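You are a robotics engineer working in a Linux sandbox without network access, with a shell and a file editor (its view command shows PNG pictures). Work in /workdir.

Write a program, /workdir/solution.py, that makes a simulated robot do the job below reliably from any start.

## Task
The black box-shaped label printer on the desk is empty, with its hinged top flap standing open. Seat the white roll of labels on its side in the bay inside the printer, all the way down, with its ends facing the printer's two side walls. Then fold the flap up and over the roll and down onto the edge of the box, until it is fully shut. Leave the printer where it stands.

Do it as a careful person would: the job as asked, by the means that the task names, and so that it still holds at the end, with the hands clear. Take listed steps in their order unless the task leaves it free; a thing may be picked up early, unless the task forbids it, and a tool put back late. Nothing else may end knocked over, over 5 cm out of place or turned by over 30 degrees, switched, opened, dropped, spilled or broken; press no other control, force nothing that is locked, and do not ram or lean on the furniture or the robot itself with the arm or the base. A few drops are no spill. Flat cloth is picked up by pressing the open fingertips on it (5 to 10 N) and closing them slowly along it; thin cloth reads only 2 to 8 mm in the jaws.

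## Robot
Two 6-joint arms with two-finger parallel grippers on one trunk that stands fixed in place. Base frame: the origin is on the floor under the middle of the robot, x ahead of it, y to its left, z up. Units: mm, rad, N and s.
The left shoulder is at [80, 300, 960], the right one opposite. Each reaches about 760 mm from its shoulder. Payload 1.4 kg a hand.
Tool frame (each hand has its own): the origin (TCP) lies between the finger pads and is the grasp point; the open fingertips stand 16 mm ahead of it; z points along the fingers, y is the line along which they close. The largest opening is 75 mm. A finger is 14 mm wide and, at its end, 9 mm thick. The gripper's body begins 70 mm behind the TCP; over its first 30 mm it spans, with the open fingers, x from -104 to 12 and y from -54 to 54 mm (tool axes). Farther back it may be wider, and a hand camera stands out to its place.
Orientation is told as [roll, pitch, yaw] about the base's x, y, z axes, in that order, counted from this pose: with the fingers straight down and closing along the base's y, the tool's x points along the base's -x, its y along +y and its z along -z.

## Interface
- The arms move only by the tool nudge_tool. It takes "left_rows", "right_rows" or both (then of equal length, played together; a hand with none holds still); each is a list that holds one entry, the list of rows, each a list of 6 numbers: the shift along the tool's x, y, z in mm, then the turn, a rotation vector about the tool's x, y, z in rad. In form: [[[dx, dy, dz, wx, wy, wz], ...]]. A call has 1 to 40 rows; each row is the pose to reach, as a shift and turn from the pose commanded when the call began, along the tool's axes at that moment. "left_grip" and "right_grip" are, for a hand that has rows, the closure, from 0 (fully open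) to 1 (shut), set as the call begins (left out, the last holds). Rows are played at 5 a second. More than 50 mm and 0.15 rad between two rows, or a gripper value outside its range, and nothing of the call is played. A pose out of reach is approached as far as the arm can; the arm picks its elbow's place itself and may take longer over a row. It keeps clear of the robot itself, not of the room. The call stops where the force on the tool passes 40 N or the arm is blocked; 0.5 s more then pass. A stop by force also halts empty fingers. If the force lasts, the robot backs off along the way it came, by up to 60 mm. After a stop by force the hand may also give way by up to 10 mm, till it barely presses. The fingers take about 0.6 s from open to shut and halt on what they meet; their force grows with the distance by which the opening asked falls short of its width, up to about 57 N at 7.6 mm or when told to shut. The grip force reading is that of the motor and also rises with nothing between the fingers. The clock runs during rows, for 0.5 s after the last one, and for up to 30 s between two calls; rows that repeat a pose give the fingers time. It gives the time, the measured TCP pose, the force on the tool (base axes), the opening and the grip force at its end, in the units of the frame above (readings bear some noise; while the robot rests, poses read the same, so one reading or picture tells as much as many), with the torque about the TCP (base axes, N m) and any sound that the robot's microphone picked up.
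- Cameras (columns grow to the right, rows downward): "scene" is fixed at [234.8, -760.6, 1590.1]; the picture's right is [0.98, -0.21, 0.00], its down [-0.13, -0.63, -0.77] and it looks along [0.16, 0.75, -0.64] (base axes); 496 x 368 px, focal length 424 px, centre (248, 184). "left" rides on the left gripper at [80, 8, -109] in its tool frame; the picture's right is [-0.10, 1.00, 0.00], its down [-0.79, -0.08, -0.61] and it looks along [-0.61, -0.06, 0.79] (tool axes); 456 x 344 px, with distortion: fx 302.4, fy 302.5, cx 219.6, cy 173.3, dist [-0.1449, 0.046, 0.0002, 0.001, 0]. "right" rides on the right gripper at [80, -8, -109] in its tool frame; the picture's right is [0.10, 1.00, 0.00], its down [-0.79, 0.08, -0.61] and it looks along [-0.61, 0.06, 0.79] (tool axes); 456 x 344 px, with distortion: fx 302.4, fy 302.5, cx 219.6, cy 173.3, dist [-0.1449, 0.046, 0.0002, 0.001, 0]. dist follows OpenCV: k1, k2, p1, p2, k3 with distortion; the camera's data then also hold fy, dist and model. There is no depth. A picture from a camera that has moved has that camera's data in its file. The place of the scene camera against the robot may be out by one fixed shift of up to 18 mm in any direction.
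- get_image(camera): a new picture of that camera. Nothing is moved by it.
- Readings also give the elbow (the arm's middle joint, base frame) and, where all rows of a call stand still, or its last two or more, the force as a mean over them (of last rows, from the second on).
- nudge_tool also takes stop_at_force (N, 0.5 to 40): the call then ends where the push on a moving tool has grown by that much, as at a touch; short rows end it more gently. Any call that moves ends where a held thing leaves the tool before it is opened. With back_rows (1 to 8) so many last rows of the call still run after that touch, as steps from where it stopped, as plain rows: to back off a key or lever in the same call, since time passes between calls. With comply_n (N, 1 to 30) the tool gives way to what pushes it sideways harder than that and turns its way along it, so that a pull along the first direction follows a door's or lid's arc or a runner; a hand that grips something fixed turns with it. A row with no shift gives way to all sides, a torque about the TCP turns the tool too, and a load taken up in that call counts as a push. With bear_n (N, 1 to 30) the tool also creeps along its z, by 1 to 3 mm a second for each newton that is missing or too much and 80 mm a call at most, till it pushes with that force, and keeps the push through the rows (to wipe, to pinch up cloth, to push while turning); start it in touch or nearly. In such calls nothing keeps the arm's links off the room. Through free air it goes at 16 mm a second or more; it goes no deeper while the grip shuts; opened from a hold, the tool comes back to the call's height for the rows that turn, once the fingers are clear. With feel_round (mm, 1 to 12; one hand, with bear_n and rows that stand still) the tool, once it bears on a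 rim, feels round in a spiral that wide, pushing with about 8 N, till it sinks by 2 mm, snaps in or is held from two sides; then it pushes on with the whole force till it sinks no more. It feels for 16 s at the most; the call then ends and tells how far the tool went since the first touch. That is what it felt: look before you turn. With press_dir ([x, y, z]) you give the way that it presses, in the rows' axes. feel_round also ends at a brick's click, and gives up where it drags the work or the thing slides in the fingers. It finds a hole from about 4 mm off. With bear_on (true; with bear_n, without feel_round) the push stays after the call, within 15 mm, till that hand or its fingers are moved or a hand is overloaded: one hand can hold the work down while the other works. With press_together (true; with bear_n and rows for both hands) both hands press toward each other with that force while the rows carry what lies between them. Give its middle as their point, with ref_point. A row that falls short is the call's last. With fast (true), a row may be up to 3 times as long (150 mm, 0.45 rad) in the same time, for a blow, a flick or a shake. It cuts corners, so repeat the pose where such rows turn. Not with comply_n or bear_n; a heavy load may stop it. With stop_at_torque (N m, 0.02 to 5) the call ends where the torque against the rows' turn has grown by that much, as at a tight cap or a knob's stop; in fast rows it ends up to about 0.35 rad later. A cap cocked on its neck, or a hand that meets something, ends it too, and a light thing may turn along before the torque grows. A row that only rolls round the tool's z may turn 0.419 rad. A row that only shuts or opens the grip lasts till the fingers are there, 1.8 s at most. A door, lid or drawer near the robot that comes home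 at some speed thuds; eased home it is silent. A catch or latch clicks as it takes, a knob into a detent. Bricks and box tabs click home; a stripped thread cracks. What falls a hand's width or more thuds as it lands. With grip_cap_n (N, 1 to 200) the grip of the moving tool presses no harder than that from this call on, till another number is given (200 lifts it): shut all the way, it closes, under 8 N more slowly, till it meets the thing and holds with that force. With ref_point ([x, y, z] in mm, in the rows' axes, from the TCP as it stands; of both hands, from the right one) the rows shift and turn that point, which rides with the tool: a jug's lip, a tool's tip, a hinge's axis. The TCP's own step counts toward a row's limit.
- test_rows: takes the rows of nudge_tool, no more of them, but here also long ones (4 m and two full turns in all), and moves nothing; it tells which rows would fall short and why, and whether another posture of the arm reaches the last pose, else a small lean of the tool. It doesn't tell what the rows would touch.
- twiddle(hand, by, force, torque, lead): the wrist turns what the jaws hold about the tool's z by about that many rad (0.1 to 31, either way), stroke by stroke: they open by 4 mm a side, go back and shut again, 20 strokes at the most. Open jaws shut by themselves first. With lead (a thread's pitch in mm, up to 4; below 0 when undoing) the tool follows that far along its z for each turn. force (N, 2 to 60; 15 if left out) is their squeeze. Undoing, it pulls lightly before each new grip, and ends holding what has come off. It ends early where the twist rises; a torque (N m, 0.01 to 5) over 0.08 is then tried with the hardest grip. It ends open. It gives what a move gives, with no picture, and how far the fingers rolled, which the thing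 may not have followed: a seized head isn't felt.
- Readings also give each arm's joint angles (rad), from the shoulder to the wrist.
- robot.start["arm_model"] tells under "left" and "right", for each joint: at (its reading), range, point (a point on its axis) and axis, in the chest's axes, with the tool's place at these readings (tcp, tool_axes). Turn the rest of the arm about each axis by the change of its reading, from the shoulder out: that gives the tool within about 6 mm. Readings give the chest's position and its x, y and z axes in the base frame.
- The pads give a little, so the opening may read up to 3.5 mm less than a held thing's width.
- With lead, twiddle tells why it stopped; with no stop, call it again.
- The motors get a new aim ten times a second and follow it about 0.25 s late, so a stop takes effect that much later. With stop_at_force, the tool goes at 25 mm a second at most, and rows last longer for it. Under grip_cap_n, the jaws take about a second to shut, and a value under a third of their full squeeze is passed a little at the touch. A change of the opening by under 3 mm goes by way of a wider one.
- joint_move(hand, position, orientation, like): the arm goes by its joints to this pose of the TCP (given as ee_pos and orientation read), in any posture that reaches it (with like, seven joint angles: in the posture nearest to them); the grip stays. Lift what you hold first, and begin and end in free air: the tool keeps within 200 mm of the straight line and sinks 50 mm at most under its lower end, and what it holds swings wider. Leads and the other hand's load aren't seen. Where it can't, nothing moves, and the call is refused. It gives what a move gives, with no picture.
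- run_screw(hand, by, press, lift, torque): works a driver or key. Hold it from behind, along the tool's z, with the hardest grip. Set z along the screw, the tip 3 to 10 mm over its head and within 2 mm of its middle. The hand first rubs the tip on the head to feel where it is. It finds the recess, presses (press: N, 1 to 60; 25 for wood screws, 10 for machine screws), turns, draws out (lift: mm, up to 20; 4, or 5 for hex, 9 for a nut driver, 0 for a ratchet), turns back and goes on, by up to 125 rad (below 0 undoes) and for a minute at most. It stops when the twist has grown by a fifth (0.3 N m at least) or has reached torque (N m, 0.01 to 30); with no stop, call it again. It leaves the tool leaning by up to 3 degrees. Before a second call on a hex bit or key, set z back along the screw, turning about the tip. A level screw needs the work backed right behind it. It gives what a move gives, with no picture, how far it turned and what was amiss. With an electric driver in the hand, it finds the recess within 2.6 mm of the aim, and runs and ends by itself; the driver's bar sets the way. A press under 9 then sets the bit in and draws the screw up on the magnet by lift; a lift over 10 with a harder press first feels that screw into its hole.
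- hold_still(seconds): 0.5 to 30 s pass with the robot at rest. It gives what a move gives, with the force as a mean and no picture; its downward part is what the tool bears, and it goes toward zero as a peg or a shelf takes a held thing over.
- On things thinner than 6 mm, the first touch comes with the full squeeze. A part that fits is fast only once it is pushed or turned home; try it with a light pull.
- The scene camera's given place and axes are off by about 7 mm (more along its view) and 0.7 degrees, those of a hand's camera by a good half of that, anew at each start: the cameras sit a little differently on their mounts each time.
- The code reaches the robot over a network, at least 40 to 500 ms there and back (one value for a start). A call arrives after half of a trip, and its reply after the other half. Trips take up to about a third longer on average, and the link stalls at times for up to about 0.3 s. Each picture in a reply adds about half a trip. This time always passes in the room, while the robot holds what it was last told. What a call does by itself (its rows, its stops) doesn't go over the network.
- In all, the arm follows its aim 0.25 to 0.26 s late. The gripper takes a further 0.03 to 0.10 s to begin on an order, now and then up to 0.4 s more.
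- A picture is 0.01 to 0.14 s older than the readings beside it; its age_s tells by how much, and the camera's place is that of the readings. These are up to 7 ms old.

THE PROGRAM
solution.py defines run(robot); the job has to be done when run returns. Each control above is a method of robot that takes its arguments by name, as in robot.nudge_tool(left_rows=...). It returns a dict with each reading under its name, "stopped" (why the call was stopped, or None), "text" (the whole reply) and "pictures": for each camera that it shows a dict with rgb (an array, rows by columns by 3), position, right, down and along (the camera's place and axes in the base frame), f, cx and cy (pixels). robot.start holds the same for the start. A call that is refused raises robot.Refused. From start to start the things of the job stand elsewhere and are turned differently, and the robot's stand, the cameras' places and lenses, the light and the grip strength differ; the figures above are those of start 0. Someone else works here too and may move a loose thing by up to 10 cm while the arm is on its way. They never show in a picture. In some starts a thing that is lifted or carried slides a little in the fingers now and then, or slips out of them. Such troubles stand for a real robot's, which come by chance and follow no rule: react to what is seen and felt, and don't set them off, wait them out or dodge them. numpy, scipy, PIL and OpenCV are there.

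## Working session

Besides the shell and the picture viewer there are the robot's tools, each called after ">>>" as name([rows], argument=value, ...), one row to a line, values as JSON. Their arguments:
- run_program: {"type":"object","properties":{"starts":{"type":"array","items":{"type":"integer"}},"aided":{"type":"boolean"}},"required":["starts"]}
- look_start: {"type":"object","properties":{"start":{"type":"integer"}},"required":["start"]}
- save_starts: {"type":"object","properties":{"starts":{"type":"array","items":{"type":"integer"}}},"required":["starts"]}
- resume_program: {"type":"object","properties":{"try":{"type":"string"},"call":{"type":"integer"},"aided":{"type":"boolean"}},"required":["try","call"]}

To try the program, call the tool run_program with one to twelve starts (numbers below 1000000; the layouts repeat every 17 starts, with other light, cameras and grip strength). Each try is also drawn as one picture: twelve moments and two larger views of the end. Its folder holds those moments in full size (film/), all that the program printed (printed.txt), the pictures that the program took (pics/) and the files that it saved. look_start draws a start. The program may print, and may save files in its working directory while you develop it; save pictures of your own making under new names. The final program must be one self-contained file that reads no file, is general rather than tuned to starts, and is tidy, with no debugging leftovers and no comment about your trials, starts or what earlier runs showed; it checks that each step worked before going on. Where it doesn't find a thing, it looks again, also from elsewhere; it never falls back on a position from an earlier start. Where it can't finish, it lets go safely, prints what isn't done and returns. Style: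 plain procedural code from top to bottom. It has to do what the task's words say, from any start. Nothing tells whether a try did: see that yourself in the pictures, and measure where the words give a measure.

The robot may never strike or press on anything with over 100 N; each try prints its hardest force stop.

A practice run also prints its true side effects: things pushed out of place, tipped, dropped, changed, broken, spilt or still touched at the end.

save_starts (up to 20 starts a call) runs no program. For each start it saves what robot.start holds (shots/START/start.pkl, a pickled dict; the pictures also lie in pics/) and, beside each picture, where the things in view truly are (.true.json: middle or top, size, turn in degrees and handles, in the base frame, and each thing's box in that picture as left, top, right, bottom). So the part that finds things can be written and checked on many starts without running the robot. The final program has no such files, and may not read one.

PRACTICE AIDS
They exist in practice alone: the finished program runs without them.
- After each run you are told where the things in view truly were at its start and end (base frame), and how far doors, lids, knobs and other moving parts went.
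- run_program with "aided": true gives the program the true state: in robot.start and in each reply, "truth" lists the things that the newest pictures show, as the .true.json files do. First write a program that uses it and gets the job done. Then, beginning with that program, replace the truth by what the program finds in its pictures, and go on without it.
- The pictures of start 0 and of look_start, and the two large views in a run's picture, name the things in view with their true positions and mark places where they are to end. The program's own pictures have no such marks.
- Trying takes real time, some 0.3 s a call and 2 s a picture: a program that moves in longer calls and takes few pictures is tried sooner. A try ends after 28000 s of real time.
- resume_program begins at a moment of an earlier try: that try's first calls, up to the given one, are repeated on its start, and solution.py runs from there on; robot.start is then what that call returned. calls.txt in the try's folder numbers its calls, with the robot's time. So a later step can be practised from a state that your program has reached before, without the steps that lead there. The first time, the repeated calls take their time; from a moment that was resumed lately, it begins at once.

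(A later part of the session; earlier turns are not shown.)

>>> run_program(starts=[1022,1025,1026,1028,1029,2040,2041,2042,2043,2044,2045,2046])

```text
start 1022: the program ran to its end; ended at 199 s after 80 calls; force stops 0; side effects: none; picture: runs/031_start1022/film.png
truly, at the start (base frame, mm): label roll middle [423.0, -141.0, 785.0], turned -161.0 degrees; label printer roll bay top [535.0, 180.0, 758.0], turned -90.0 degrees; label printer lid middle [643.0, 180.0, 906.0], turned to 100.0 degrees (shut 0.0, open 100.0); label feed button middle [418.0, 152.0, 790.0], slid to -0.0 (shut 0.0, open 2.0); label printer middle [508.0, 180.0, 787.0], turned -90.0 degrees; right desk drawer middle [500.0, -354.0, 654.0], slid to 0.0 (shut 0.0, open 320.0); middle desk drawer middle [500.0, 275.0, 654.0], slid to 0.0 (shut 0.0, open 320.0); rubber stamp middle [650.0, -500.0, 789.0], turned -55.0 degrees; whiteboard eraser middle [710.0, 225.0, 764.0], turned -66.0 degrees; notebook middle [720.0, -360.0, 756.0], turned -99.0 degrees; label printer cord middle [682.0, 129.0, 760.0]; mouse middle [760.0, 340.0, 766.0], turned -90.0 degrees; number pad clear key middle [724.0, 491.0, 761.0], slid to -0.0 (shut 0.0, open 2.0); stapler arm middle [766.0, -161.0, 791.0], turned to -0.0 degrees (shut 0.0, open 9.0); ink pad middle [675.0, -600.0, 758.0], turned -90.0 degrees; right mouse button middle [790.0, 327.0, 767.0], slid to -0.0 (shut 0.0, open 1.0)
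truly, at the end (base frame, mm): label roll middle [539.0, 179.0, 793.0], turned -90.0 degrees; label printer roll bay top [535.0, 180.0, 758.0], turned -90.0 degrees; label printer lid middle [512.0, 180.0, 857.0], turned to -0.0 degrees (shut 0.0, open 100.0); label feed button middle [418.0, 152.0, 790.0], slid to -0.0 (shut 0.0, open 2.0); label printer middle [508.0, 180.0, 787.0], turned -90.0 degrees; right desk drawer middle [500.0, -354.0, 654.0], slid to 0.0 (shut 0.0, open 320.0); middle desk drawer middle [500.0, 275.0, 654.0], slid to 0.0 (shut 0.0, open 320.0)
truly, parts that move: label printer lid turns from 0 (shut) to 100 (open) degrees: 100 at the start, -0 to 100 on the way, -0 at the end; label feed button slides from 0 (shut) to 2 (open) mm: -0 at the start, -0 to -0 on the way, -0 at the end; right desk drawer slides from 0 (shut) to 320 (open) mm: 0 at the start, 0 to 0 on the way, 0 at the end; middle desk drawer slides from 0 (shut) to 320 (open) mm: 0 at the start, 0 to 0 on the way, 0 at the end; number pad clear key slides from 0 (shut) to 2 (open) mm: -0 at the start, -0 to -0 on the way, -0 at the end; stapler arm turns from 0 (shut) to 9 (open) degrees: -0 at the start, -0 to -0 on the way, -0 at the end; right mouse button slides from 0 (shut) to 1 (open) mm: -0 at the start, -0 to -0 on the way, -0 at the end; left mouse button slides from 0 (shut) to 1 (open) mm: -0 at the start, -0 to -0 on the way, -0 at the end
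Done: the roll is seated and the lid is shut.

start 1025: the program ran to its end; ended at 243 s after 105 calls; force stops 0; side effects: none; picture: runs/031_start1025/film.png
truly, at the start (base frame, mm): label roll middle [450.0, -151.0, 785.0], turned -17.0 degrees; label printer roll bay top [485.0, 180.0, 758.0], turned -90.0 degrees; label printer lid middle [593.0, 180.0, 906.0], turned to 100.0 degrees (shut 0.0, open 100.0); label printer middle [458.0, 180.0, 787.0], turned -90.0 degrees; label feed button middle [368.0, 152.0, 790.0], slid to -0.0 (shut 0.0, open 2.0); whiteboard eraser middle [660.0, 225.0, 764.0], turned -66.0 degrees; notebook middle [670.0, -360.0, 756.0], turned -99.0 degrees; label printer cord middle [632.0, 129.0, 760.0]; mouse middle [710.0, 340.0, 766.0], turned -90.0 degrees; number pad clear key middle [674.0, 491.0, 761.0], slid to -0.0 (shut 0.0, open 2.0); number pad plus key middle [694.0, 462.0, 761.0], slid to -0.0 (shut 0.0, open 2.0); stapler arm middle [716.0, -161.0, 791.0], turned to -0.0 degrees (shut 0.0, open 9.0); right mouse button middle [740.0, 327.0, 767.0], slid to -0.0 (shut 0.0, open 1.0); left mouse button middle [740.0, 353.0, 767.0], slid to -0.0 (shut 0.0, open 1.0); number pad dot key middle [694.0, 481.0, 761.0], slid to -0.0 (shut 0.0, open 2.0); stapler middle [715.0, -160.0, 766.0], turned -62.0 degrees
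truly, at the end (base frame, mm): label roll middle [488.0, 178.0, 793.0], turned 90.0 degrees; label printer lid middle [462.0, 180.0, 857.0], turned to -0.0 degrees (shut 0.0, open 100.0); label feed button middle [368.0, 152.0, 790.0], slid to -0.0 (shut 0.0, open 2.0); label printer middle [458.0, 180.0, 787.0], turned -90.0 degrees; right desk drawer middle [450.0, -354.0, 654.0], slid to 0.0 (shut 0.0, open 320.0); middle desk drawer middle [450.0, 275.0, 654.0], slid to 0.0 (shut 0.0, open 320.0)
truly, parts that move: label printer lid turns from 0 (shut) to 100 (open) degrees: 100 at the start, -0 to 100 on the way, -0 at the end; label feed button slides from 0 (shut) to 2 (open) mm: -0 at the start, -0 to -0 on the way, -0 at the end; number pad clear key slides from 0 (shut) to 2 (open) mm: -0 at the start, -0 to -0 on the way, -0 at the end; number pad plus key slides from 0 (shut) to 2 (open) mm: -0 at the start, -0 to -0 on the way, -0 at the end; stapler arm turns from 0 (shut) to 9 (open) degrees: -0 at the start, -0 to -0 on the way, -0 at the end; right mouse button slides from 0 (shut) to 1 (open) mm: -0 at the start, -0 to -0 on the way, -0 at the end; left mouse button slides from 0 (shut) to 1 (open) mm: -0 at the start, -0 to -0 on the way, -0 at the end; number pad dot key slides from 0 (shut) to 2 (open) mm: -0 at the start, -0 to -0 on the way, -0 at the end
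Done: the roll is seated and the lid is shut.

start 1026: the program ran to its end; ended at 232 s after 94 calls; force stops 0; side effects: none; picture: runs/031_start1026/film.png
truly, at the start (base frame, mm): label roll middle [493.0, -19.0, 785.0], turned -43.0 degrees; label printer roll bay top [585.0, 180.0, 758.0], turned -90.0 degrees; label printer lid middle [693.0, 180.0, 906.0], turned to 100.0 degrees (shut 0.0, open 100.0); label feed button middle [468.0, 152.0, 790.0], slid to -0.0 (shut 0.0, open 2.0); label printer middle [558.0, 180.0, 787.0], turned -90.0 degrees; middle desk drawer middle [550.0, 275.0, 654.0], slid to 0.0 (shut 0.0, open 320.0); right desk drawer middle [550.0, -354.0, 654.0], slid to 0.0 (shut 0.0, open 320.0); whiteboard eraser middle [760.0, 225.0, 764.0], turned -66.0 degrees; label printer cord middle [732.0, 129.0, 760.0]; notebook middle [770.0, -360.0, 756.0], turned -99.0 degrees; mouse middle [810.0, 340.0, 766.0], turned -90.0 degrees; number pad clear key middle [774.0, 491.0, 761.0], slid to -0.0 (shut 0.0, open 2.0); ink pad middle [725.0, -600.0, 758.0], turned -90.0 degrees
truly, at the end (base frame, mm): label roll middle [590.0, 178.0, 793.0], turned -90.0 degrees; label printer roll bay top [585.0, 180.0, 758.0], turned -90.0 degrees; label printer lid middle [562.0, 180.0, 857.0], turned to -0.0 degrees (shut 0.0, open 100.0); label printer middle [558.0, 180.0, 787.0], turned -90.0 degrees; right desk drawer middle [550.0, -354.0, 654.0], slid to 0.0 (shut 0.0, open 320.0); middle desk drawer middle [550.0, 275.0, 654.0], slid to 0.0 (shut 0.0, open 320.0)
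truly, parts that move: label printer lid turns from 0 (shut) to 100 (open) degrees: 100 at the start, -0 to 100 on the way, -0 at the end; label feed button slides from 0 (shut) to 2 (open) mm: -0 at the start, -0 to -0 on the way, -0 at the end; middle desk drawer slides from 0 (shut) to 320 (open) mm: 0 at the start, 0 to 0 on the way, 0 at the end; right desk drawer slides from 0 (shut) to 320 (open) mm: 0 at the start, 0 to 0 on the way, 0 at the end; number pad clear key slides from 0 (shut) to 2 (open) mm: -0 at the start, -0 to -0 on the way, -0 at the end; right mouse button slides from 0 (shut) to 1 (open) mm: -0 at the start, -0 to -0 on the way, -0 at the end; left mouse button slides from 0 (shut) to 1 (open) mm: -0 at the start, -0 to -0 on the way, -0 at the end; stapler arm turns from 0 (shut) to 9 (open) degrees: -0 at the start, -0 to -0 on the way, -0 at the end
Done: the roll is seated and the lid is shut.

start 1028: the program ran to its end; ended at 231 s after 98 calls; force stops 0; side effects: none; picture: runs/031_start1028/film.png
truly, at the start (base frame, mm): label roll middle [492.0, -188.0, 785.0], turned 88.0 degrees; label printer roll bay top [535.0, 130.0, 758.0], turned -90.0 degrees; label printer lid middle [643.0, 130.0, 906.0], turned to 100.0 degrees (shut 0.0, open 100.0); label printer middle [508.0, 130.0, 787.0], turned -90.0 degrees; label feed button middle [418.0, 102.0, 790.0], slid to -0.0 (shut 0.0, open 2.0); middle desk drawer middle [500.0, 225.0, 654.0], slid to 0.0 (shut 0.0, open 320.0); right desk drawer middle [500.0, -404.0, 654.0], slid to 0.0 (shut 0.0, open 320.0); whiteboard eraser middle [710.0, 175.0, 764.0], turned -66.0 degrees; notebook middle [720.0, -410.0, 756.0], turned -99.0 degrees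; rubber stamp middle [650.0, -550.0, 789.0], turned -55.0 degrees; mouse middle [760.0, 290.0, 766.0], turned -90.0 degrees; label printer cord middle [682.0, 79.0, 760.0]; stapler arm middle [766.0, -211.0, 791.0], turned to -0.0 degrees (shut 0.0, open 9.0); stapler middle [765.0, -210.0, 766.0], turned -62.0 degrees; mug middle [720.0, -20.0, 797.0], turned -120.0 degrees
truly, at the end (base frame, mm): label roll middle [535.0, 129.0, 793.0], turned 90.0 degrees; label printer lid middle [512.0, 130.0, 857.0], turned to -0.0 degrees (shut 0.0, open 100.0); label feed button middle [418.0, 102.0, 790.0], slid to -0.0 (shut 0.0, open 2.0); label printer middle [508.0, 130.0, 787.0], turned -90.0 degrees; right desk drawer middle [500.0, -404.0, 654.0], slid to 0.0 (shut 0.0, open 320.0); middle desk drawer middle [500.0, 225.0, 654.0], slid to 0.0 (shut 0.0, open 320.0)
truly, parts that move: label printer lid turns from 0 (shut) to 100 (open) degrees: 100 at the start, -0 to 100 on the way, -0 at the end; label feed button slides from 0 (shut) to 2 (open) mm: -0 at the start, -0 to -0 on the way, -0 at the end; middle desk drawer slides from 0 (shut) to 320 (open) mm: 0 at the start, 0 to 0 on the way, 0 at the end; right desk drawer slides from 0 (shut) to 320 (open) mm: 0 at the start, 0 to 0 on the way, 0 at the end; stapler arm turns from 0 (shut) to 9 (open) degrees: -0 at the start, -0 to -0 on the way, -0 at the end; right mouse button slides from 0 (shut) to 1 (open) mm: -0 at the start, -0 to -0 on the way, -0 at the end; left mouse button slides from 0 (shut) to 1 (open) mm: -0 at the start, -0 to -0 on the way, -0 at the end; number pad plus key slides from 0 (shut) to 2 (open) mm: -0 at the start, -0 to -0 on the way, -0 at the end
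Done: the roll is seated and the lid is shut.

start 1029: the program ran to its end; ended at 275 s after 98 calls; force stops 0; side effects: none; picture: runs/031_start1029/film.png
truly, at the start (base frame, mm): label roll middle [566.0, -41.0, 785.0], turned -156.0 degrees; label printer roll bay top [585.0, 130.0, 758.0], turned -90.0 degrees; label printer lid middle [693.0, 130.0, 906.0], turned to 100.0 degrees (shut 0.0, open 100.0); label feed button middle [468.0, 102.0, 790.0], slid to -0.0 (shut 0.0, open 2.0); label printer middle [558.0, 130.0, 787.0], turned -90.0 degrees; middle desk drawer middle [550.0, 225.0, 654.0], slid to 0.0 (shut 0.0, open 320.0); right desk drawer middle [550.0, -404.0, 654.0], slid to 0.0 (shut 0.0, open 320.0); whiteboard eraser middle [760.0, 175.0, 764.0], turned -66.0 degrees; notebook middle [770.0, -410.0, 756.0], turned -99.0 degrees; label printer cord middle [732.0, 79.0, 760.0]; mouse middle [810.0, 290.0, 766.0], turned -90.0 degrees; stapler arm middle [816.0, -211.0, 791.0], turned to -0.0 degrees (shut 0.0, open 9.0); number pad zero key middle [794.0, 460.0, 761.0], slid to -0.0 (shut 0.0, open 2.0); stapler middle [815.0, -210.0, 766.0], turned -62.0 degrees
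truly, at the end (base frame, mm): label roll middle [585.0, 129.0, 793.0], turned 90.0 degrees; label printer lid middle [562.0, 130.0, 857.0], turned to -0.0 degrees (shut 0.0, open 100.0); label feed button middle [468.0, 102.0, 790.0], slid to -0.0 (shut 0.0, open 2.0); label printer middle [558.0, 130.0, 787.0], turned -90.0 degrees; middle desk drawer middle [550.0, 225.0, 654.0], slid to 0.0 (shut 0.0, open 320.0); right desk drawer middle [550.0, -404.0, 654.0], slid to 0.0 (shut 0.0, open 320.0)
truly, parts that move: label printer lid turns from 0 (shut) to 100 (open) degrees: 100 at the start, -0 to 100 on the way, -0 at the end; label feed button slides from 0 (shut) to 2 (open) mm: -0 at the start, -0 to -0 on the way, -0 at the end; middle desk drawer slides from 0 (shut) to 320 (open) mm: 0 at the start, 0 to 0 on the way, 0 at the end; right desk drawer slides from 0 (shut) to 320 (open) mm: 0 at the start, 0 to 0 on the way, 0 at the end; stapler arm turns from 0 (shut) to 9 (open) degrees: -0 at the start, -0 to -0 on the way, -0 at the end; number pad zero key slides from 0 (shut) to 2 (open) mm: -0 at the start, -0 to -0 on the way, -0 at the end; right mouse button slides from 0 (shut) to 1 (open) mm: -0 at the start, -0 to -0 on the way, -0 at the end; left mouse button slides from 0 (shut) to 1 (open) mm: -0 at the start, -0 to -0 on the way, -0 at the end
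Done: the roll is seated and the lid is shut.

start 2040: the program ran to its end; ended at 223 s after 94 calls; force stops 0; side effects: none; picture: runs/031_start2040/film.png
truly, at the start (base frame, mm): label roll middle [493.0, -307.0, 785.0], turned 100.0 degrees; label printer roll bay top [535.0, 80.0, 758.0], turned -90.0 degrees; label printer lid middle [643.0, 80.0, 906.0], turned to 100.0 degrees (shut 0.0, open 100.0); label printer middle [508.0, 80.0, 787.0], turned -90.0 degrees; label feed button middle [418.0, 52.0, 790.0], slid to -0.0 (shut 0.0, open 2.0); middle desk drawer middle [500.0, 175.0, 654.0], slid to 0.0 (shut 0.0, open 320.0); right desk drawer middle [500.0, -454.0, 654.0], slid to 0.0 (shut 0.0, open 320.0); rubber stamp middle [650.0, -600.0, 789.0], turned -55.0 degrees; number pad clear key middle [724.0, 391.0, 761.0], slid to -0.0 (shut 0.0, open 2.0); mouse middle [760.0, 240.0, 766.0], turned -90.0 degrees; whiteboard eraser middle [710.0, 125.0, 764.0], turned -66.0 degrees; ink pad middle [675.0, -700.0, 758.0], turned -90.0 degrees; left mouse button middle [790.0, 253.0, 767.0], slid to -0.0 (shut 0.0, open 1.0); right mouse button middle [790.0, 227.0, 767.0], slid to -0.0 (shut 0.0, open 1.0); notebook middle [720.0, -460.0, 756.0], turned -99.0 degrees
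truly, at the end (base frame, mm): label roll middle [536.0, 78.0, 793.0], turned -90.0 degrees; label printer lid middle [512.0, 80.0, 857.0], turned to -0.0 degrees (shut 0.0, open 100.0); label feed button middle [418.0, 52.0, 790.0], slid to -0.0 (shut 0.0, open 2.0); label printer middle [508.0, 80.0, 787.0], turned -90.0 degrees; right desk drawer middle [500.0, -454.0, 654.0], slid to 0.0 (shut 0.0, open 320.0); middle desk drawer middle [500.0, 175.0, 654.0], slid to 0.0 (shut 0.0, open 320.0)
truly, parts that move: label printer lid turns from 0 (shut) to 100 (open) degrees: 100 at the start, -0 to 100 on the way, -0 at the end; label feed button slides from 0 (shut) to 2 (open) mm: -0 at the start, -0 to -0 on the way, -0 at the end; middle desk drawer slides from 0 (shut) to 320 (open) mm: 0 at the start, 0 to 0 on the way, 0 at the end; right desk drawer slides from 0 (shut) to 320 (open) mm: 0 at the start, 0 to 0 on the way, 0 at the end; number pad clear key slides from 0 (shut) to 2 (open) mm: -0 at the start, -0 to -0 on the way, -0 at the end; left mouse button slides from 0 (shut) to 1 (open) mm: -0 at the start, -0 to -0 on the way, -0 at the end; right mouse button slides from 0 (shut) to 1 (open) mm: -0 at the start, -0 to -0 on the way, -0 at the end; stapler arm turns from 0 (shut) to 9 (open) degrees: -0 at the start, -0 to -0 on the way, -0 at the end
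Done: the roll is seated and the lid is shut.

start 2041: the program ran to its end; ended at 287 s after 100 calls; force stops 0; side effects: none; picture: runs/031_start2041/film.png
truly, at the start (base frame, mm): label roll middle [431.0, -152.0, 785.0], turned 135.0 degrees; label printer roll bay top [535.0, 130.0, 758.0], turned -90.0 degrees; label printer lid middle [643.0, 130.0, 906.0], turned to 100.0 degrees (shut 0.0, open 100.0); label printer middle [508.0, 130.0, 787.0], turned -90.0 degrees; label feed button middle [418.0, 102.0, 790.0], slid to -0.0 (shut 0.0, open 2.0); middle desk drawer middle [500.0, 225.0, 654.0], slid to 0.0 (shut 0.0, open 320.0); right desk drawer middle [500.0, -404.0, 654.0], slid to 0.0 (shut 0.0, open 320.0); whiteboard eraser middle [710.0, 175.0, 764.0], turned -66.0 degrees; notebook middle [720.0, -410.0, 756.0], turned -99.0 degrees; mouse middle [760.0, 290.0, 766.0], turned -90.0 degrees; rubber stamp middle [650.0, -550.0, 789.0], turned -55.0 degrees; number pad clear key middle [724.0, 441.0, 761.0], slid to -0.0 (shut 0.0, open 2.0); label printer cord middle [682.0, 79.0, 760.0]; stapler arm middle [766.0, -211.0, 791.0], turned to -0.0 degrees (shut 0.0, open 9.0); stapler middle [765.0, -210.0, 766.0], turned -62.0 degrees; right mouse button middle [790.0, 277.0, 767.0], slid to -0.0 (shut 0.0, open 1.0)
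truly, at the end (base frame, mm): label roll middle [537.0, 130.0, 793.0], turned -90.0 degrees; label printer lid middle [512.0, 130.0, 857.0], turned to -0.0 degrees (shut 0.0, open 100.0); label feed button middle [418.0, 102.0, 790.0], slid to -0.0 (shut 0.0, open 2.0); label printer middle [508.0, 130.0, 787.0], turned -90.0 degrees; right desk drawer middle [500.0, -404.0, 654.0], slid to 0.0 (shut 0.0, open 320.0); middle desk drawer middle [500.0, 225.0, 654.0], slid to 0.0 (shut 0.0, open 320.0)
truly, parts that move: label printer lid turns from 0 (shut) to 100 (open) degrees: 100 at the start, -0 to 100 on the way, -0 at the end; label feed button slides from 0 (shut) to 2 (open) mm: -0 at the start, -0 to -0 on the way, -0 at the end; middle desk drawer slides from 0 (shut) to 320 (open) mm: 0 at the start, 0 to 0 on the way, 0 at the end; right desk drawer slides from 0 (shut) to 320 (open) mm: 0 at the start, 0 to 0 on the way, 0 at the end; number pad clear key slides from 0 (shut) to 2 (open) mm: -0 at the start, -0 to -0 on the way, -0 at the end; stapler arm turns from 0 (shut) to 9 (open) degrees: -0 at the start, -0 to -0 on the way, -0 at the end; right mouse button slides from 0 (shut) to 1 (open) mm: -0 at the start, -0 to -0 on the way, -0 at the end; left mouse button slides from 0 (shut) to 1 (open) mm: -0 at the start, -0 to -0 on the way, -0 at the end
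Done: the roll is seated and the lid is shut.

start 2042: the program ran to its end; ended at 255 s after 94 calls; force stops 0; side effects: none; picture: runs/031_start2042/film.png
truly, at the start (base frame, mm): label roll middle [423.0, -141.0, 785.0], turned -161.0 degrees; label printer roll bay top [535.0, 180.0, 758.0], turned -90.0 degrees; label printer lid middle [643.0, 180.0, 906.0], turned to 100.0 degrees (shut 0.0, open 100.0); label feed button middle [418.0, 152.0, 790.0], slid to -0.0 (shut 0.0, open 2.0); label printer middle [508.0, 180.0, 787.0], turned -90.0 degrees; right desk drawer middle [500.0, -354.0, 654.0], slid to 0.0 (shut 0.0, open 320.0); middle desk drawer middle [500.0, 275.0, 654.0], slid to 0.0 (shut 0.0, open 320.0); whiteboard eraser middle [710.0, 225.0, 764.0], turned -66.0 degrees; notebook middle [720.0, -360.0, 756.0], turned -99.0 degrees; label printer cord middle [682.0, 129.0, 760.0]; mouse middle [760.0, 340.0, 766.0], turned -90.0 degrees; stapler arm middle [766.0, -161.0, 791.0], turned to -0.0 degrees (shut 0.0, open 9.0); ink pad middle [675.0, -600.0, 758.0], turned -90.0 degrees; right mouse button middle [790.0, 327.0, 767.0], slid to -0.0 (shut 0.0, open 1.0); stapler middle [765.0, -160.0, 766.0], turned -62.0 degrees; mug middle [720.0, 30.0, 797.0], turned -120.0 degrees
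truly, at the end (base frame, mm): label roll middle [539.0, 180.0, 793.0], turned -90.0 degrees; label printer roll bay top [535.0, 180.0, 758.0], turned -90.0 degrees; label printer lid middle [512.0, 180.0, 857.0], turned to -0.0 degrees (shut 0.0, open 100.0); label feed button middle [418.0, 152.0, 790.0], slid to -0.0 (shut 0.0, open 2.0); label printer middle [508.0, 180.0, 787.0], turned -90.0 degrees; right desk drawer middle [500.0, -354.0, 654.0], slid to 0.0 (shut 0.0, open 320.0); middle desk drawer middle [500.0, 275.0, 654.0], slid to 0.0 (shut 0.0, open 320.0)
truly, parts that move: label printer lid turns from 0 (shut) to 100 (open) degrees: 100 at the start, -0 to 100 on the way, -0 at the end; label feed button slides from 0 (shut) to 2 (open) mm: -0 at the start, -0 to -0 on the way, -0 at the end; right desk drawer slides from 0 (shut) to 320 (open) mm: 0 at the start, 0 to 0 on the way, 0 at the end; middle desk drawer slides from 0 (shut) to 320 (open) mm: 0 at the start, 0 to 0 on the way, 0 at the end; stapler arm turns from 0 (shut) to 9 (open) degrees: -0 at the start, -0 to -0 on the way, -0 at the end; right mouse button slides from 0 (shut) to 1 (open) mm: -0 at the start, -0 to -0 on the way, -0 at the end; left mouse button slides from 0 (shut) to 1 (open) mm: -0 at the start, -0 to -0 on the way, -0 at the end; number pad plus key slides from 0 (shut) to 2 (open) mm: -0 at the start, -0 to -0 on the way, -0 at the end
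Done: the roll is seated and the lid is shut.

start 2043: the program ran to its end; ended at 290 s after 126 calls; force stops 0; side effects: none; picture: runs/031_start2043/film.png
truly, at the start (base frame, mm): label roll middle [546.0, -181.0, 785.0], turned -61.0 degrees; label printer roll bay top [535.0, 80.0, 758.0], turned -90.0 degrees; label printer lid middle [643.0, 80.0, 906.0], turned to 100.0 degrees (shut 0.0, open 100.0); label printer middle [508.0, 80.0, 787.0], turned -90.0 degrees; middle desk drawer middle [500.0, 175.0, 654.0], slid to 0.0 (shut 0.0, open 320.0); right desk drawer middle [500.0, -454.0, 654.0], slid to 0.0 (shut 0.0, open 320.0); mouse middle [760.0, 240.0, 766.0], turned -90.0 degrees; whiteboard eraser middle [710.0, 125.0, 764.0], turned -66.0 degrees; stapler arm middle [766.0, -261.0, 791.0], turned to -0.0 degrees (shut 0.0, open 9.0); notebook middle [720.0, -460.0, 756.0], turned -99.0 degrees; stapler middle [765.0, -260.0, 766.0], turned -62.0 degrees; rubber stamp middle [650.0, -600.0, 789.0], turned -55.0 degrees; left mouse button middle [790.0, 253.0, 767.0], slid to -0.0 (shut 0.0, open 1.0); label printer cord middle [682.0, 29.0, 760.0]; mug middle [720.0, -70.0, 797.0], turned -120.0 degrees; right mouse button middle [790.0, 227.0, 767.0], slid to -0.0 (shut 0.0, open 1.0)
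truly, at the end (base frame, mm): label roll middle [540.0, 79.0, 793.0], turned -90.0 degrees; label printer lid middle [512.0, 80.0, 857.0], turned to -0.0 degrees (shut 0.0, open 100.0); label feed button middle [418.0, 52.0, 790.0], slid to -0.0 (shut 0.0, open 2.0); label printer middle [508.0, 80.0, 787.0], turned -90.0 degrees; right desk drawer middle [500.0, -454.0, 654.0], slid to 0.0 (shut 0.0, open 320.0); middle desk drawer middle [500.0, 175.0, 654.0], slid to 0.0 (shut 0.0, open 320.0)
truly, parts that move: label printer lid turns from 0 (shut) to 100 (open) degrees: 100 at the start, -0 to 100 on the way, -0 at the end; middle desk drawer slides from 0 (shut) to 320 (open) mm: 0 at the start, 0 to 0 on the way, 0 at the end; right desk drawer slides from 0 (shut) to 320 (open) mm: 0 at the start, 0 to 0 on the way, 0 at the end; stapler arm turns from 0 (shut) to 9 (open) degrees: -0 at the start, -0 to -0 on the way, -0 at the end; left mouse button slides from 0 (shut) to 1 (open) mm: -0 at the start, -0 to -0 on the way, -0 at the end; right mouse button slides from 0 (shut) to 1 (open) mm: -0 at the start, -0 to -0 on the way, -0 at the end; label feed button slides from 0 (shut) to 2 (open) mm: -0 at the start, -0 to -0 on the way, -0 at the end; number pad plus key slides from 0 (shut) to 2 (open) mm: -0 at the start, -0 to -0 on the way, -0 at the end
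The left hand's move ended early: stopped in row 10 (left hand): the held thing left the tool; the commanded pose is now the measured one
Done: the roll is seated and the lid is shut.

start 2044: the program ran to its end; ended at 255 s after 100 calls; force stops 0; side effects: none; picture: runs/031_start2044/film.png
truly, at the start (base frame, mm): label roll middle [601.0, -143.0, 785.0], turned 117.0 degrees; label printer roll bay top [585.0, 130.0, 758.0], turned -90.0 degrees; label printer lid middle [693.0, 130.0, 906.0], turned to 100.0 degrees (shut 0.0, open 100.0); label feed button middle [468.0, 102.0, 790.0], slid to -0.0 (shut 0.0, open 2.0); label printer middle [558.0, 130.0, 787.0], turned -90.0 degrees; middle desk drawer middle [550.0, 225.0, 654.0], slid to 0.0 (shut 0.0, open 320.0); right desk drawer middle [550.0, -404.0, 654.0], slid to 0.0 (shut 0.0, open 320.0); whiteboard eraser middle [760.0, 175.0, 764.0], turned -66.0 degrees; rubber stamp middle [700.0, -550.0, 789.0], turned -55.0 degrees; notebook middle [770.0, -410.0, 756.0], turned -99.0 degrees; mouse middle [810.0, 290.0, 766.0], turned -90.0 degrees; label printer cord middle [732.0, 79.0, 760.0]; number pad clear key middle [774.0, 441.0, 761.0], slid to -0.0 (shut 0.0, open 2.0); stapler arm middle [816.0, -211.0, 791.0], turned to -0.0 degrees (shut 0.0, open 9.0)
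truly, at the end (base frame, mm): label roll middle [588.0, 129.0, 793.0], turned 90.0 degrees; label printer lid middle [562.0, 130.0, 857.0], turned to -0.0 degrees (shut 0.0, open 100.0); label feed button middle [468.0, 102.0, 790.0], slid to -0.0 (shut 0.0, open 2.0); label printer middle [558.0, 130.0, 787.0], turned -90.0 degrees; middle desk drawer middle [550.0, 225.0, 654.0], slid to 0.0 (shut 0.0, open 320.0); right desk drawer middle [550.0, -404.0, 654.0], slid to 0.0 (shut 0.0, open 320.0)
truly, parts that move: label printer lid turns from 0 (shut) to 100 (open) degrees: 100 at the start, -0 to 100 on the way, -0 at the end; label feed button slides from 0 (shut) to 2 (open) mm: -0 at the start, -0 to -0 on the way, -0 at the end; middle desk drawer slides from 0 (shut) to 320 (open) mm: 0 at the start, 0 to 0 on the way, 0 at the end; right desk drawer slides from 0 (shut) to 320 (open) mm: 0 at the start, 0 to 0 on the way, 0 at the end; number pad clear key slides from 0 (shut) to 2 (open) mm: -0 at the start, -0 to -0 on the way, -0 at the end; stapler arm turns from 0 (shut) to 9 (open) degrees: -0 at the start, -0 to -0 on the way, -0 at the end; right mouse button slides from 0 (shut) to 1 (open) mm: -0 at the start, -0 to -0 on the way, -0 at the end; left mouse button slides from 0 (shut) to 1 (open) mm: -0 at the start, -0 to -0 on the way, -0 at the end
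Done: the roll is seated and the lid is shut.

start 2045: the program ran to its end; ended at 235 s after 104 calls; force stops 0; side effects: none; picture: runs/031_start2045/film.png
truly, at the start (base frame, mm): label roll middle [450.0, -151.0, 785.0], turned -17.0 degrees; label printer roll bay top [485.0, 180.0, 758.0], turned -90.0 degrees; label printer lid middle [593.0, 180.0, 906.0], turned to 100.0 degrees (shut 0.0, open 100.0); label printer middle [458.0, 180.0, 787.0], turned -90.0 degrees; label feed button middle [368.0, 152.0, 790.0], slid to -0.0 (shut 0.0, open 2.0); whiteboard eraser middle [660.0, 225.0, 764.0], turned -66.0 degrees; rubber stamp middle [600.0, -500.0, 789.0], turned -55.0 degrees; notebook middle [670.0, -360.0, 756.0], turned -99.0 degrees; label printer cord middle [632.0, 129.0, 760.0]; mouse middle [710.0, 340.0, 766.0], turned -90.0 degrees; stapler arm middle [716.0, -161.0, 791.0], turned to -0.0 degrees (shut 0.0, open 9.0); stapler middle [715.0, -160.0, 766.0], turned -62.0 degrees; mug middle [670.0, 30.0, 797.0], turned -120.0 degrees; ink pad middle [625.0, -600.0, 758.0], turned -90.0 degrees; right arrow key middle [674.0, 556.0, 761.0], slid to -0.0 (shut 0.0, open 2.0); down arrow key middle [674.0, 576.0, 761.0], slid to -0.0 (shut 0.0, open 2.0)
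truly, at the end (base frame, mm): label roll middle [486.0, 179.0, 793.0], turned 89.0 degrees; label printer lid middle [462.0, 180.0, 857.0], turned to -0.0 degrees (shut 0.0, open 100.0); label feed button middle [368.0, 152.0, 790.0], slid to -0.0 (shut 0.0, open 2.0); label printer middle [458.0, 180.0, 787.0], turned -90.0 degrees; middle desk drawer middle [450.0, 275.0, 654.0], slid to 0.0 (shut 0.0, open 320.0); right desk drawer middle [450.0, -354.0, 654.0], slid to 0.0 (shut 0.0, open 320.0); rubber stamp middle [600.0, -500.0, 789.0], turned -55.0 degrees
truly, parts that move: label printer lid turns from 0 (shut) to 100 (open) degrees: 100 at the start, -0 to 100 on the way, -0 at the end; label feed button slides from 0 (shut) to 2 (open) mm: -0 at the start, -0 to -0 on the way, -0 at the end; stapler arm turns from 0 (shut) to 9 (open) degrees: -0 at the start, -0 to -0 on the way, -0 at the end; right arrow key slides from 0 (shut) to 2 (open) mm: -0 at the start, -0 to -0 on the way, -0 at the end; down arrow key slides from 0 (shut) to 2 (open) mm: -0 at the start, -0 to -0 on the way, -0 at the end; right desk drawer slides from 0 (shut) to 320 (open) mm: 0 at the start, 0 to 0 on the way, 0 at the end; middle desk drawer slides from 0 (shut) to 320 (open) mm: 0 at the start, 0 to 0 on the way, 0 at the end; right mouse button slides from 0 (shut) to 1 (open) mm: -0 at the start, -0 to -0 on the way, -0 at the end
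Done: the roll is seated and the lid is shut.

start 2046: the program ran to its end; ended at 273 s after 102 calls; force stops 0; side effects: none; picture: runs/031_start2046/film.png
truly, at the start (base frame, mm): label roll middle [493.0, -19.0, 785.0], turned -43.0 degrees; label printer lid middle [693.0, 180.0, 906.0], turned to 100.0 degrees (shut 0.0, open 100.0); label feed button middle [468.0, 152.0, 790.0], slid to -0.0 (shut 0.0, open 2.0); label printer middle [558.0, 180.0, 787.0], turned -90.0 degrees; middle desk drawer middle [550.0, 275.0, 654.0], slid to 0.0 (shut 0.0, open 320.0); right desk drawer middle [550.0, -354.0, 654.0], slid to 0.0 (shut 0.0, open 320.0); rubber stamp middle [700.0, -500.0, 789.0], turned -55.0 degrees; whiteboard eraser middle [760.0, 225.0, 764.0], turned -66.0 degrees; label printer cord middle [732.0, 129.0, 760.0]; notebook middle [770.0, -360.0, 756.0], turned -99.0 degrees; mouse middle [810.0, 340.0, 766.0], turned -90.0 degrees; number pad clear key middle [774.0, 491.0, 761.0], slid to -0.0 (shut 0.0, open 2.0); number pad plus key middle [794.0, 462.0, 761.0], slid to -0.0 (shut 0.0, open 2.0); stapler arm middle [816.0, -161.0, 791.0], turned to -0.0 degrees (shut 0.0, open 9.0)
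truly, at the end (base frame, mm): label roll middle [590.0, 179.0, 793.0], turned -90.0 degrees; label printer roll bay top [585.0, 180.0, 758.0], turned -90.0 degrees; label printer lid middle [562.0, 180.0, 857.0], turned to -0.0 degrees (shut 0.0, open 100.0); label printer middle [558.0, 180.0, 787.0], turned -90.0 degrees; right desk drawer middle [550.0, -354.0, 654.0], slid to 0.0 (shut 0.0, open 320.0); middle desk drawer middle [550.0, 275.0, 654.0], slid to 0.0 (shut 0.0, open 320.0)
truly, parts that move: label printer lid turns from 0 (shut) to 100 (open) degrees: 100 at the start, -0 to 100 on the way, -0 at the end; label feed button slides from 0 (shut) to 2 (open) mm: -0 at the start, -0 to -0 on the way, -0 at the end; middle desk drawer slides from 0 (shut) to 320 (open) mm: 0 at the start, 0 to 0 on the way, 0 at the end; right desk drawer slides from 0 (shut) to 320 (open) mm: 0 at the start, 0 to 0 on the way, 0 at the end; number pad clear key slides from 0 (shut) to 2 (open) mm: -0 at the start, -0 to -0 on the way, -0 at the end; number pad plus key slides from 0 (shut) to 2 (open) mm: -0 at the start, -0 to -0 on the way, -0 at the end; stapler arm turns from 0 (shut) to 9 (open) degrees: -0 at the start, -0 to -0 on the way, -0 at the end; right mouse button slides from 0 (shut) to 1 (open) mm: -0 at the start, -0 to -0 on the way, -0 at the end
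Done: the roll is seated and the lid is shut.
```

View /workdir/runs/031_start2043/film.png

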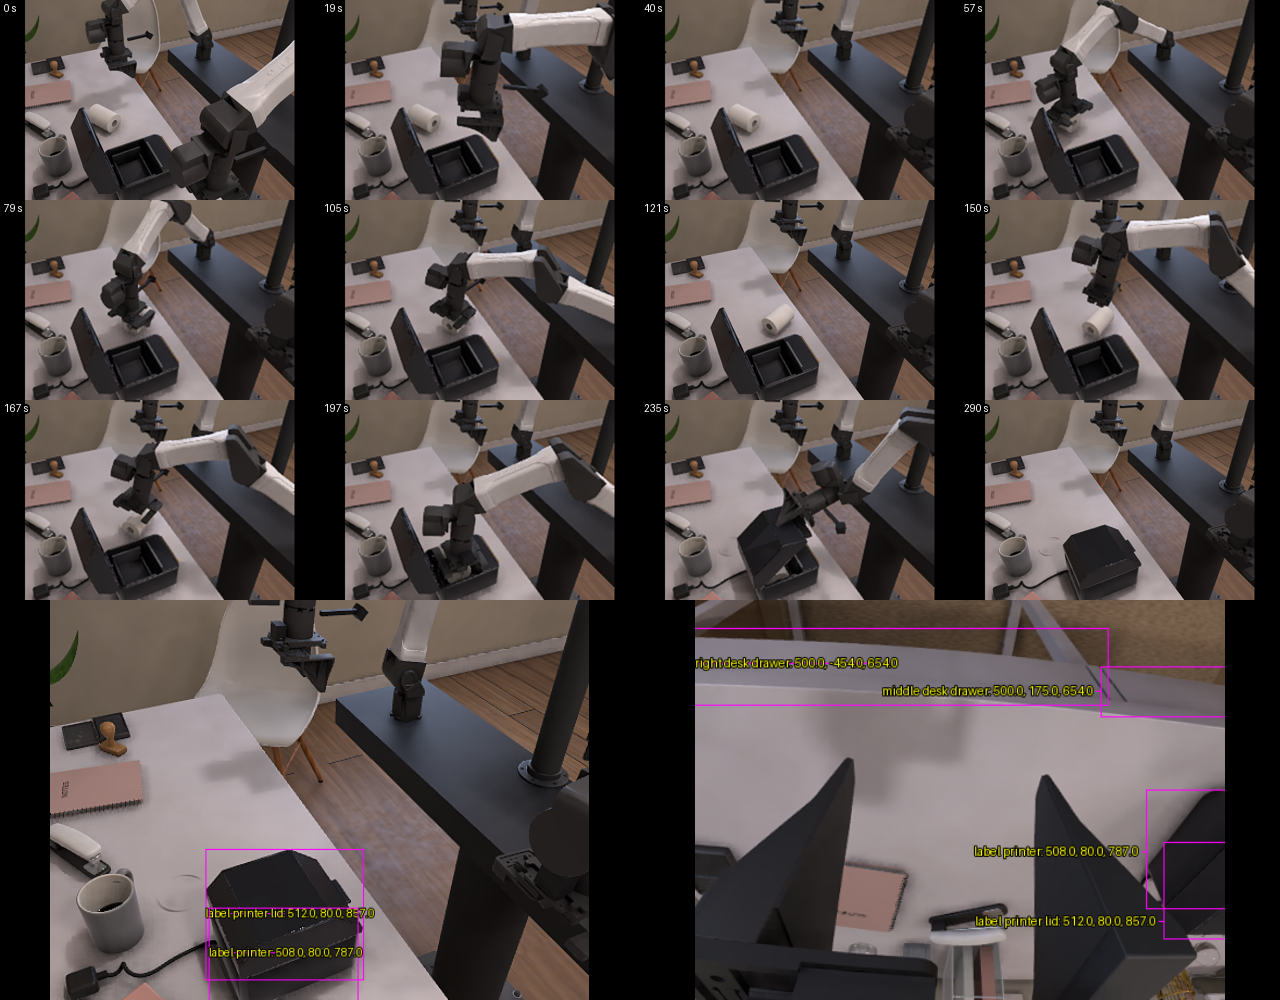

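```bash
cd /workdir && ls runs/031_start2043/film | head -30; grep -n -i "left the tool\|thud\|sound" -r runs/031_*/calls.txt runs/031_*/printed.txt | cut -c1-260 | head -20; echo; sed -n 50,100p runs/031_start2043/calls.txt | cut -c1-200
python3 - <<'E'
from PIL import Image, ImageDraw
import glob
ds=sorted(glob.glob('/workdir/runs/031_start*'))
ims=[]
for d in ds:
    im=Image.open(d+'/film.png').convert('RGB')
    print(d, im.size)
E
```

```text
00_0s.png
01_19s.png
02_40s.png
03_57s.png
04_79s.png
05_105s.png
06_121s.png
07_150s.png
08_167s.png
09_197s.png
10_235s.png
11_290s.png
runs/031_start2043/printed.txt:1:The left hand's move ended early: stopped in row 10 (left hand): the held thing left the tool; the commanded pose is now the measured one

50 105.4 s nudge_tool
51 105.5 s get_image
52 108.3 s nudge_tool
53 109.9 s nudge_tool
54 112.1 s nudge_tool
55 114.7 s nudge_tool
56 120.9 s nudge_tool
57 121.0 s get_image
58 127.0 s nudge_tool
59 127.1 s get_image
60 129.8 s nudge_tool
61 131.5 s nudge_tool
62 133.3 s nudge_tool
63 133.4 s get_image
64 135.7 s nudge_tool
65 137.9 s nudge_tool
66 137.9 s get_image
67 139.8 s nudge_tool
68 142.2 s nudge_tool
69 142.3 s get_image
70 142.4 s get_image
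71 145.5 s nudge_tool
72 147.7 s nudge_tool
73 150.3 s nudge_tool
74 152.2 s nudge_tool
75 153.0 s joint_move
76 158.3 s nudge_tool
77 158.4 s get_image
78 164.8 s nudge_tool
79 164.8 s get_image
80 167.3 s nudge_tool
81 167.4 s get_image
82 169.7 s nudge_tool
83 171.8 s nudge_tool
84 171.9 s get_image
85 173.8 s nudge_tool
86 176.2 s nudge_tool
87 176.2 s get_image
88 176.4 s get_image
89 182.5 s nudge_tool
90 182.6 s get_image
91 184.8 s nudge_tool
92 186.6 s nudge_tool
93 188.4 s nudge_tool
94 190.2 s nudge_tool
95 190.2 s get_image
96 192.2 s nudge_tool
97 192.3 s get_image
98 194.9 s nudge_tool
99 195.0 s get_image
100 197.4 s nudge_tool
/workdir/runs/031_start1022 (1280, 1000)
/workdir/runs/031_start1025 (1280, 1000)
/workdir/runs/031_start1026 (1280, 1000)
/workdir/runs/031_start1028 (1280, 1000)
/workdir/runs/031_start1029 (1280, 1000)
/workdir/runs/031_start2040 (1280, 1000)
/workdir/runs/031_start2041 (1280, 1000)
/workdir/runs/031_start2042 (1280, 1000)
/workdir/runs/031_start2043 (1280, 1000)
/workdir/runs/031_start2044 (1280, 1000)
/workdir/runs/031_start2045 (1280, 1000)
/workdir/runs/031_start2046 (1280, 1000)
```

```bash
cd /workdir && python3 - <<'E'
from PIL import Image, ImageDraw
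import glob
ds=sorted(glob.glob('/workdir/runs/031_start*'))
W,H=400,297
sheet=Image.new('RGB',(W*4,H*3))
for i,d in enumerate(ds):
    im=Image.open(d+'/film.png').convert('RGB').crop((50,600,590,1000)).resize((W,H))
    ImageDraw.Draw(im).text((4,4),d[-4:],fill=(255,255,0))
    sheet.paste(im,((i%4)*W,(i//4)*H))
sheet.save('/workdir/dev/ends031.png')
E
cmp solution.py runs/031_start2046/solution.py && echo "same file as tried"; grep -n "open(\|truth\|pickle\|imwrite\|\.save(" solution.py; grep -n "^import\|^from" solution.py
```

```text
same file as tried
11:from types import SimpleNamespace
13:import cv2
14:import numpy as np
15:from scipy.optimize import least_squares
16:from scipy.spatial.transform import Rotation
```

View /workdir/dev/ends031.png

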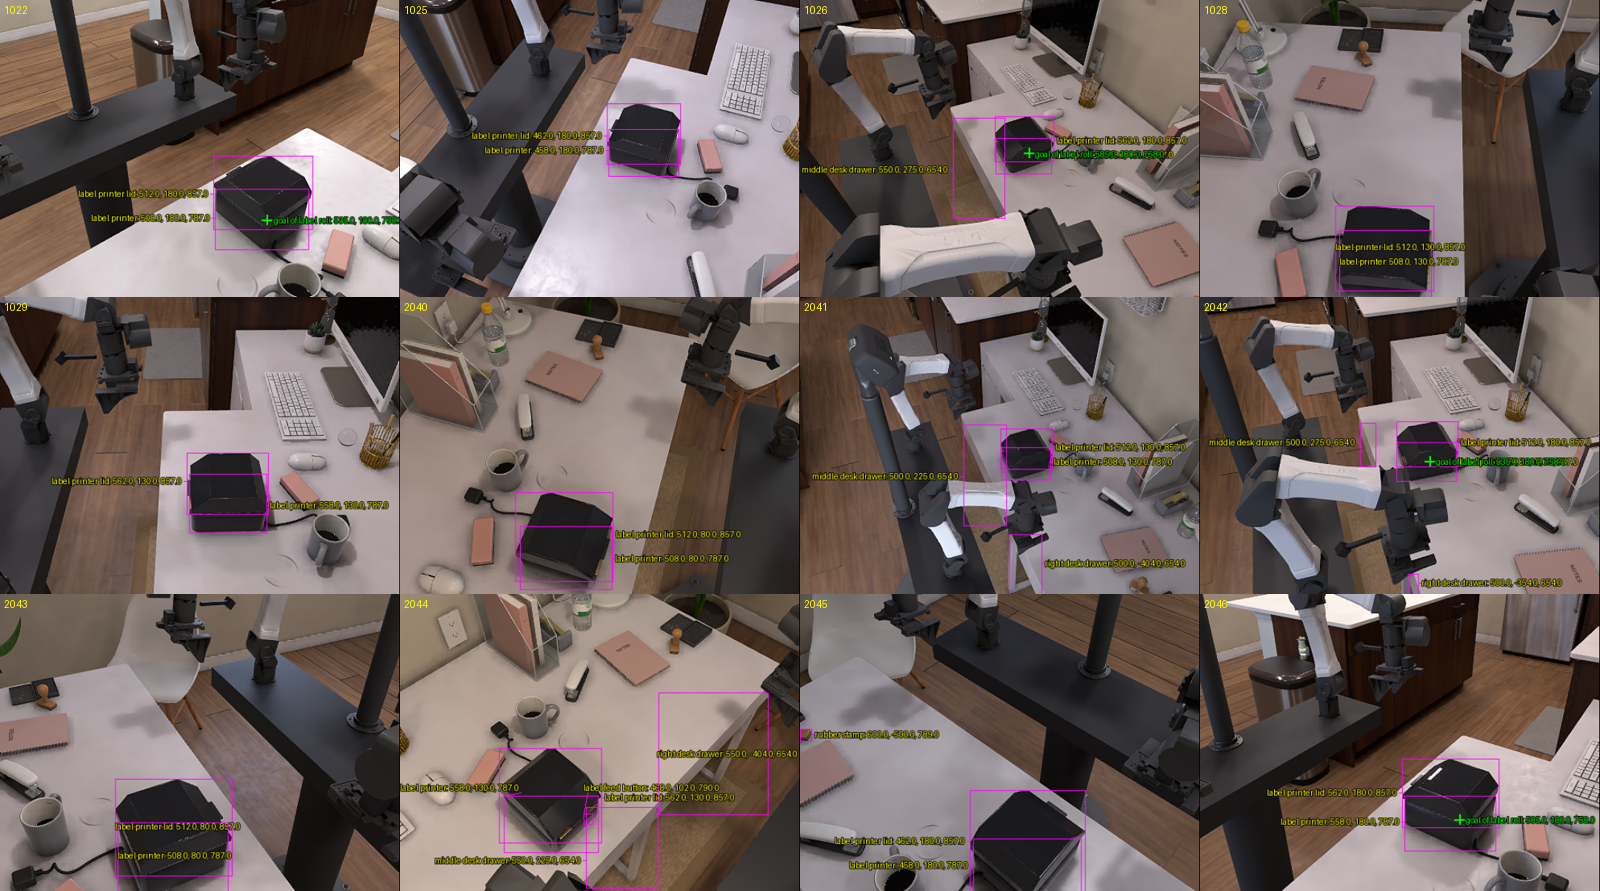

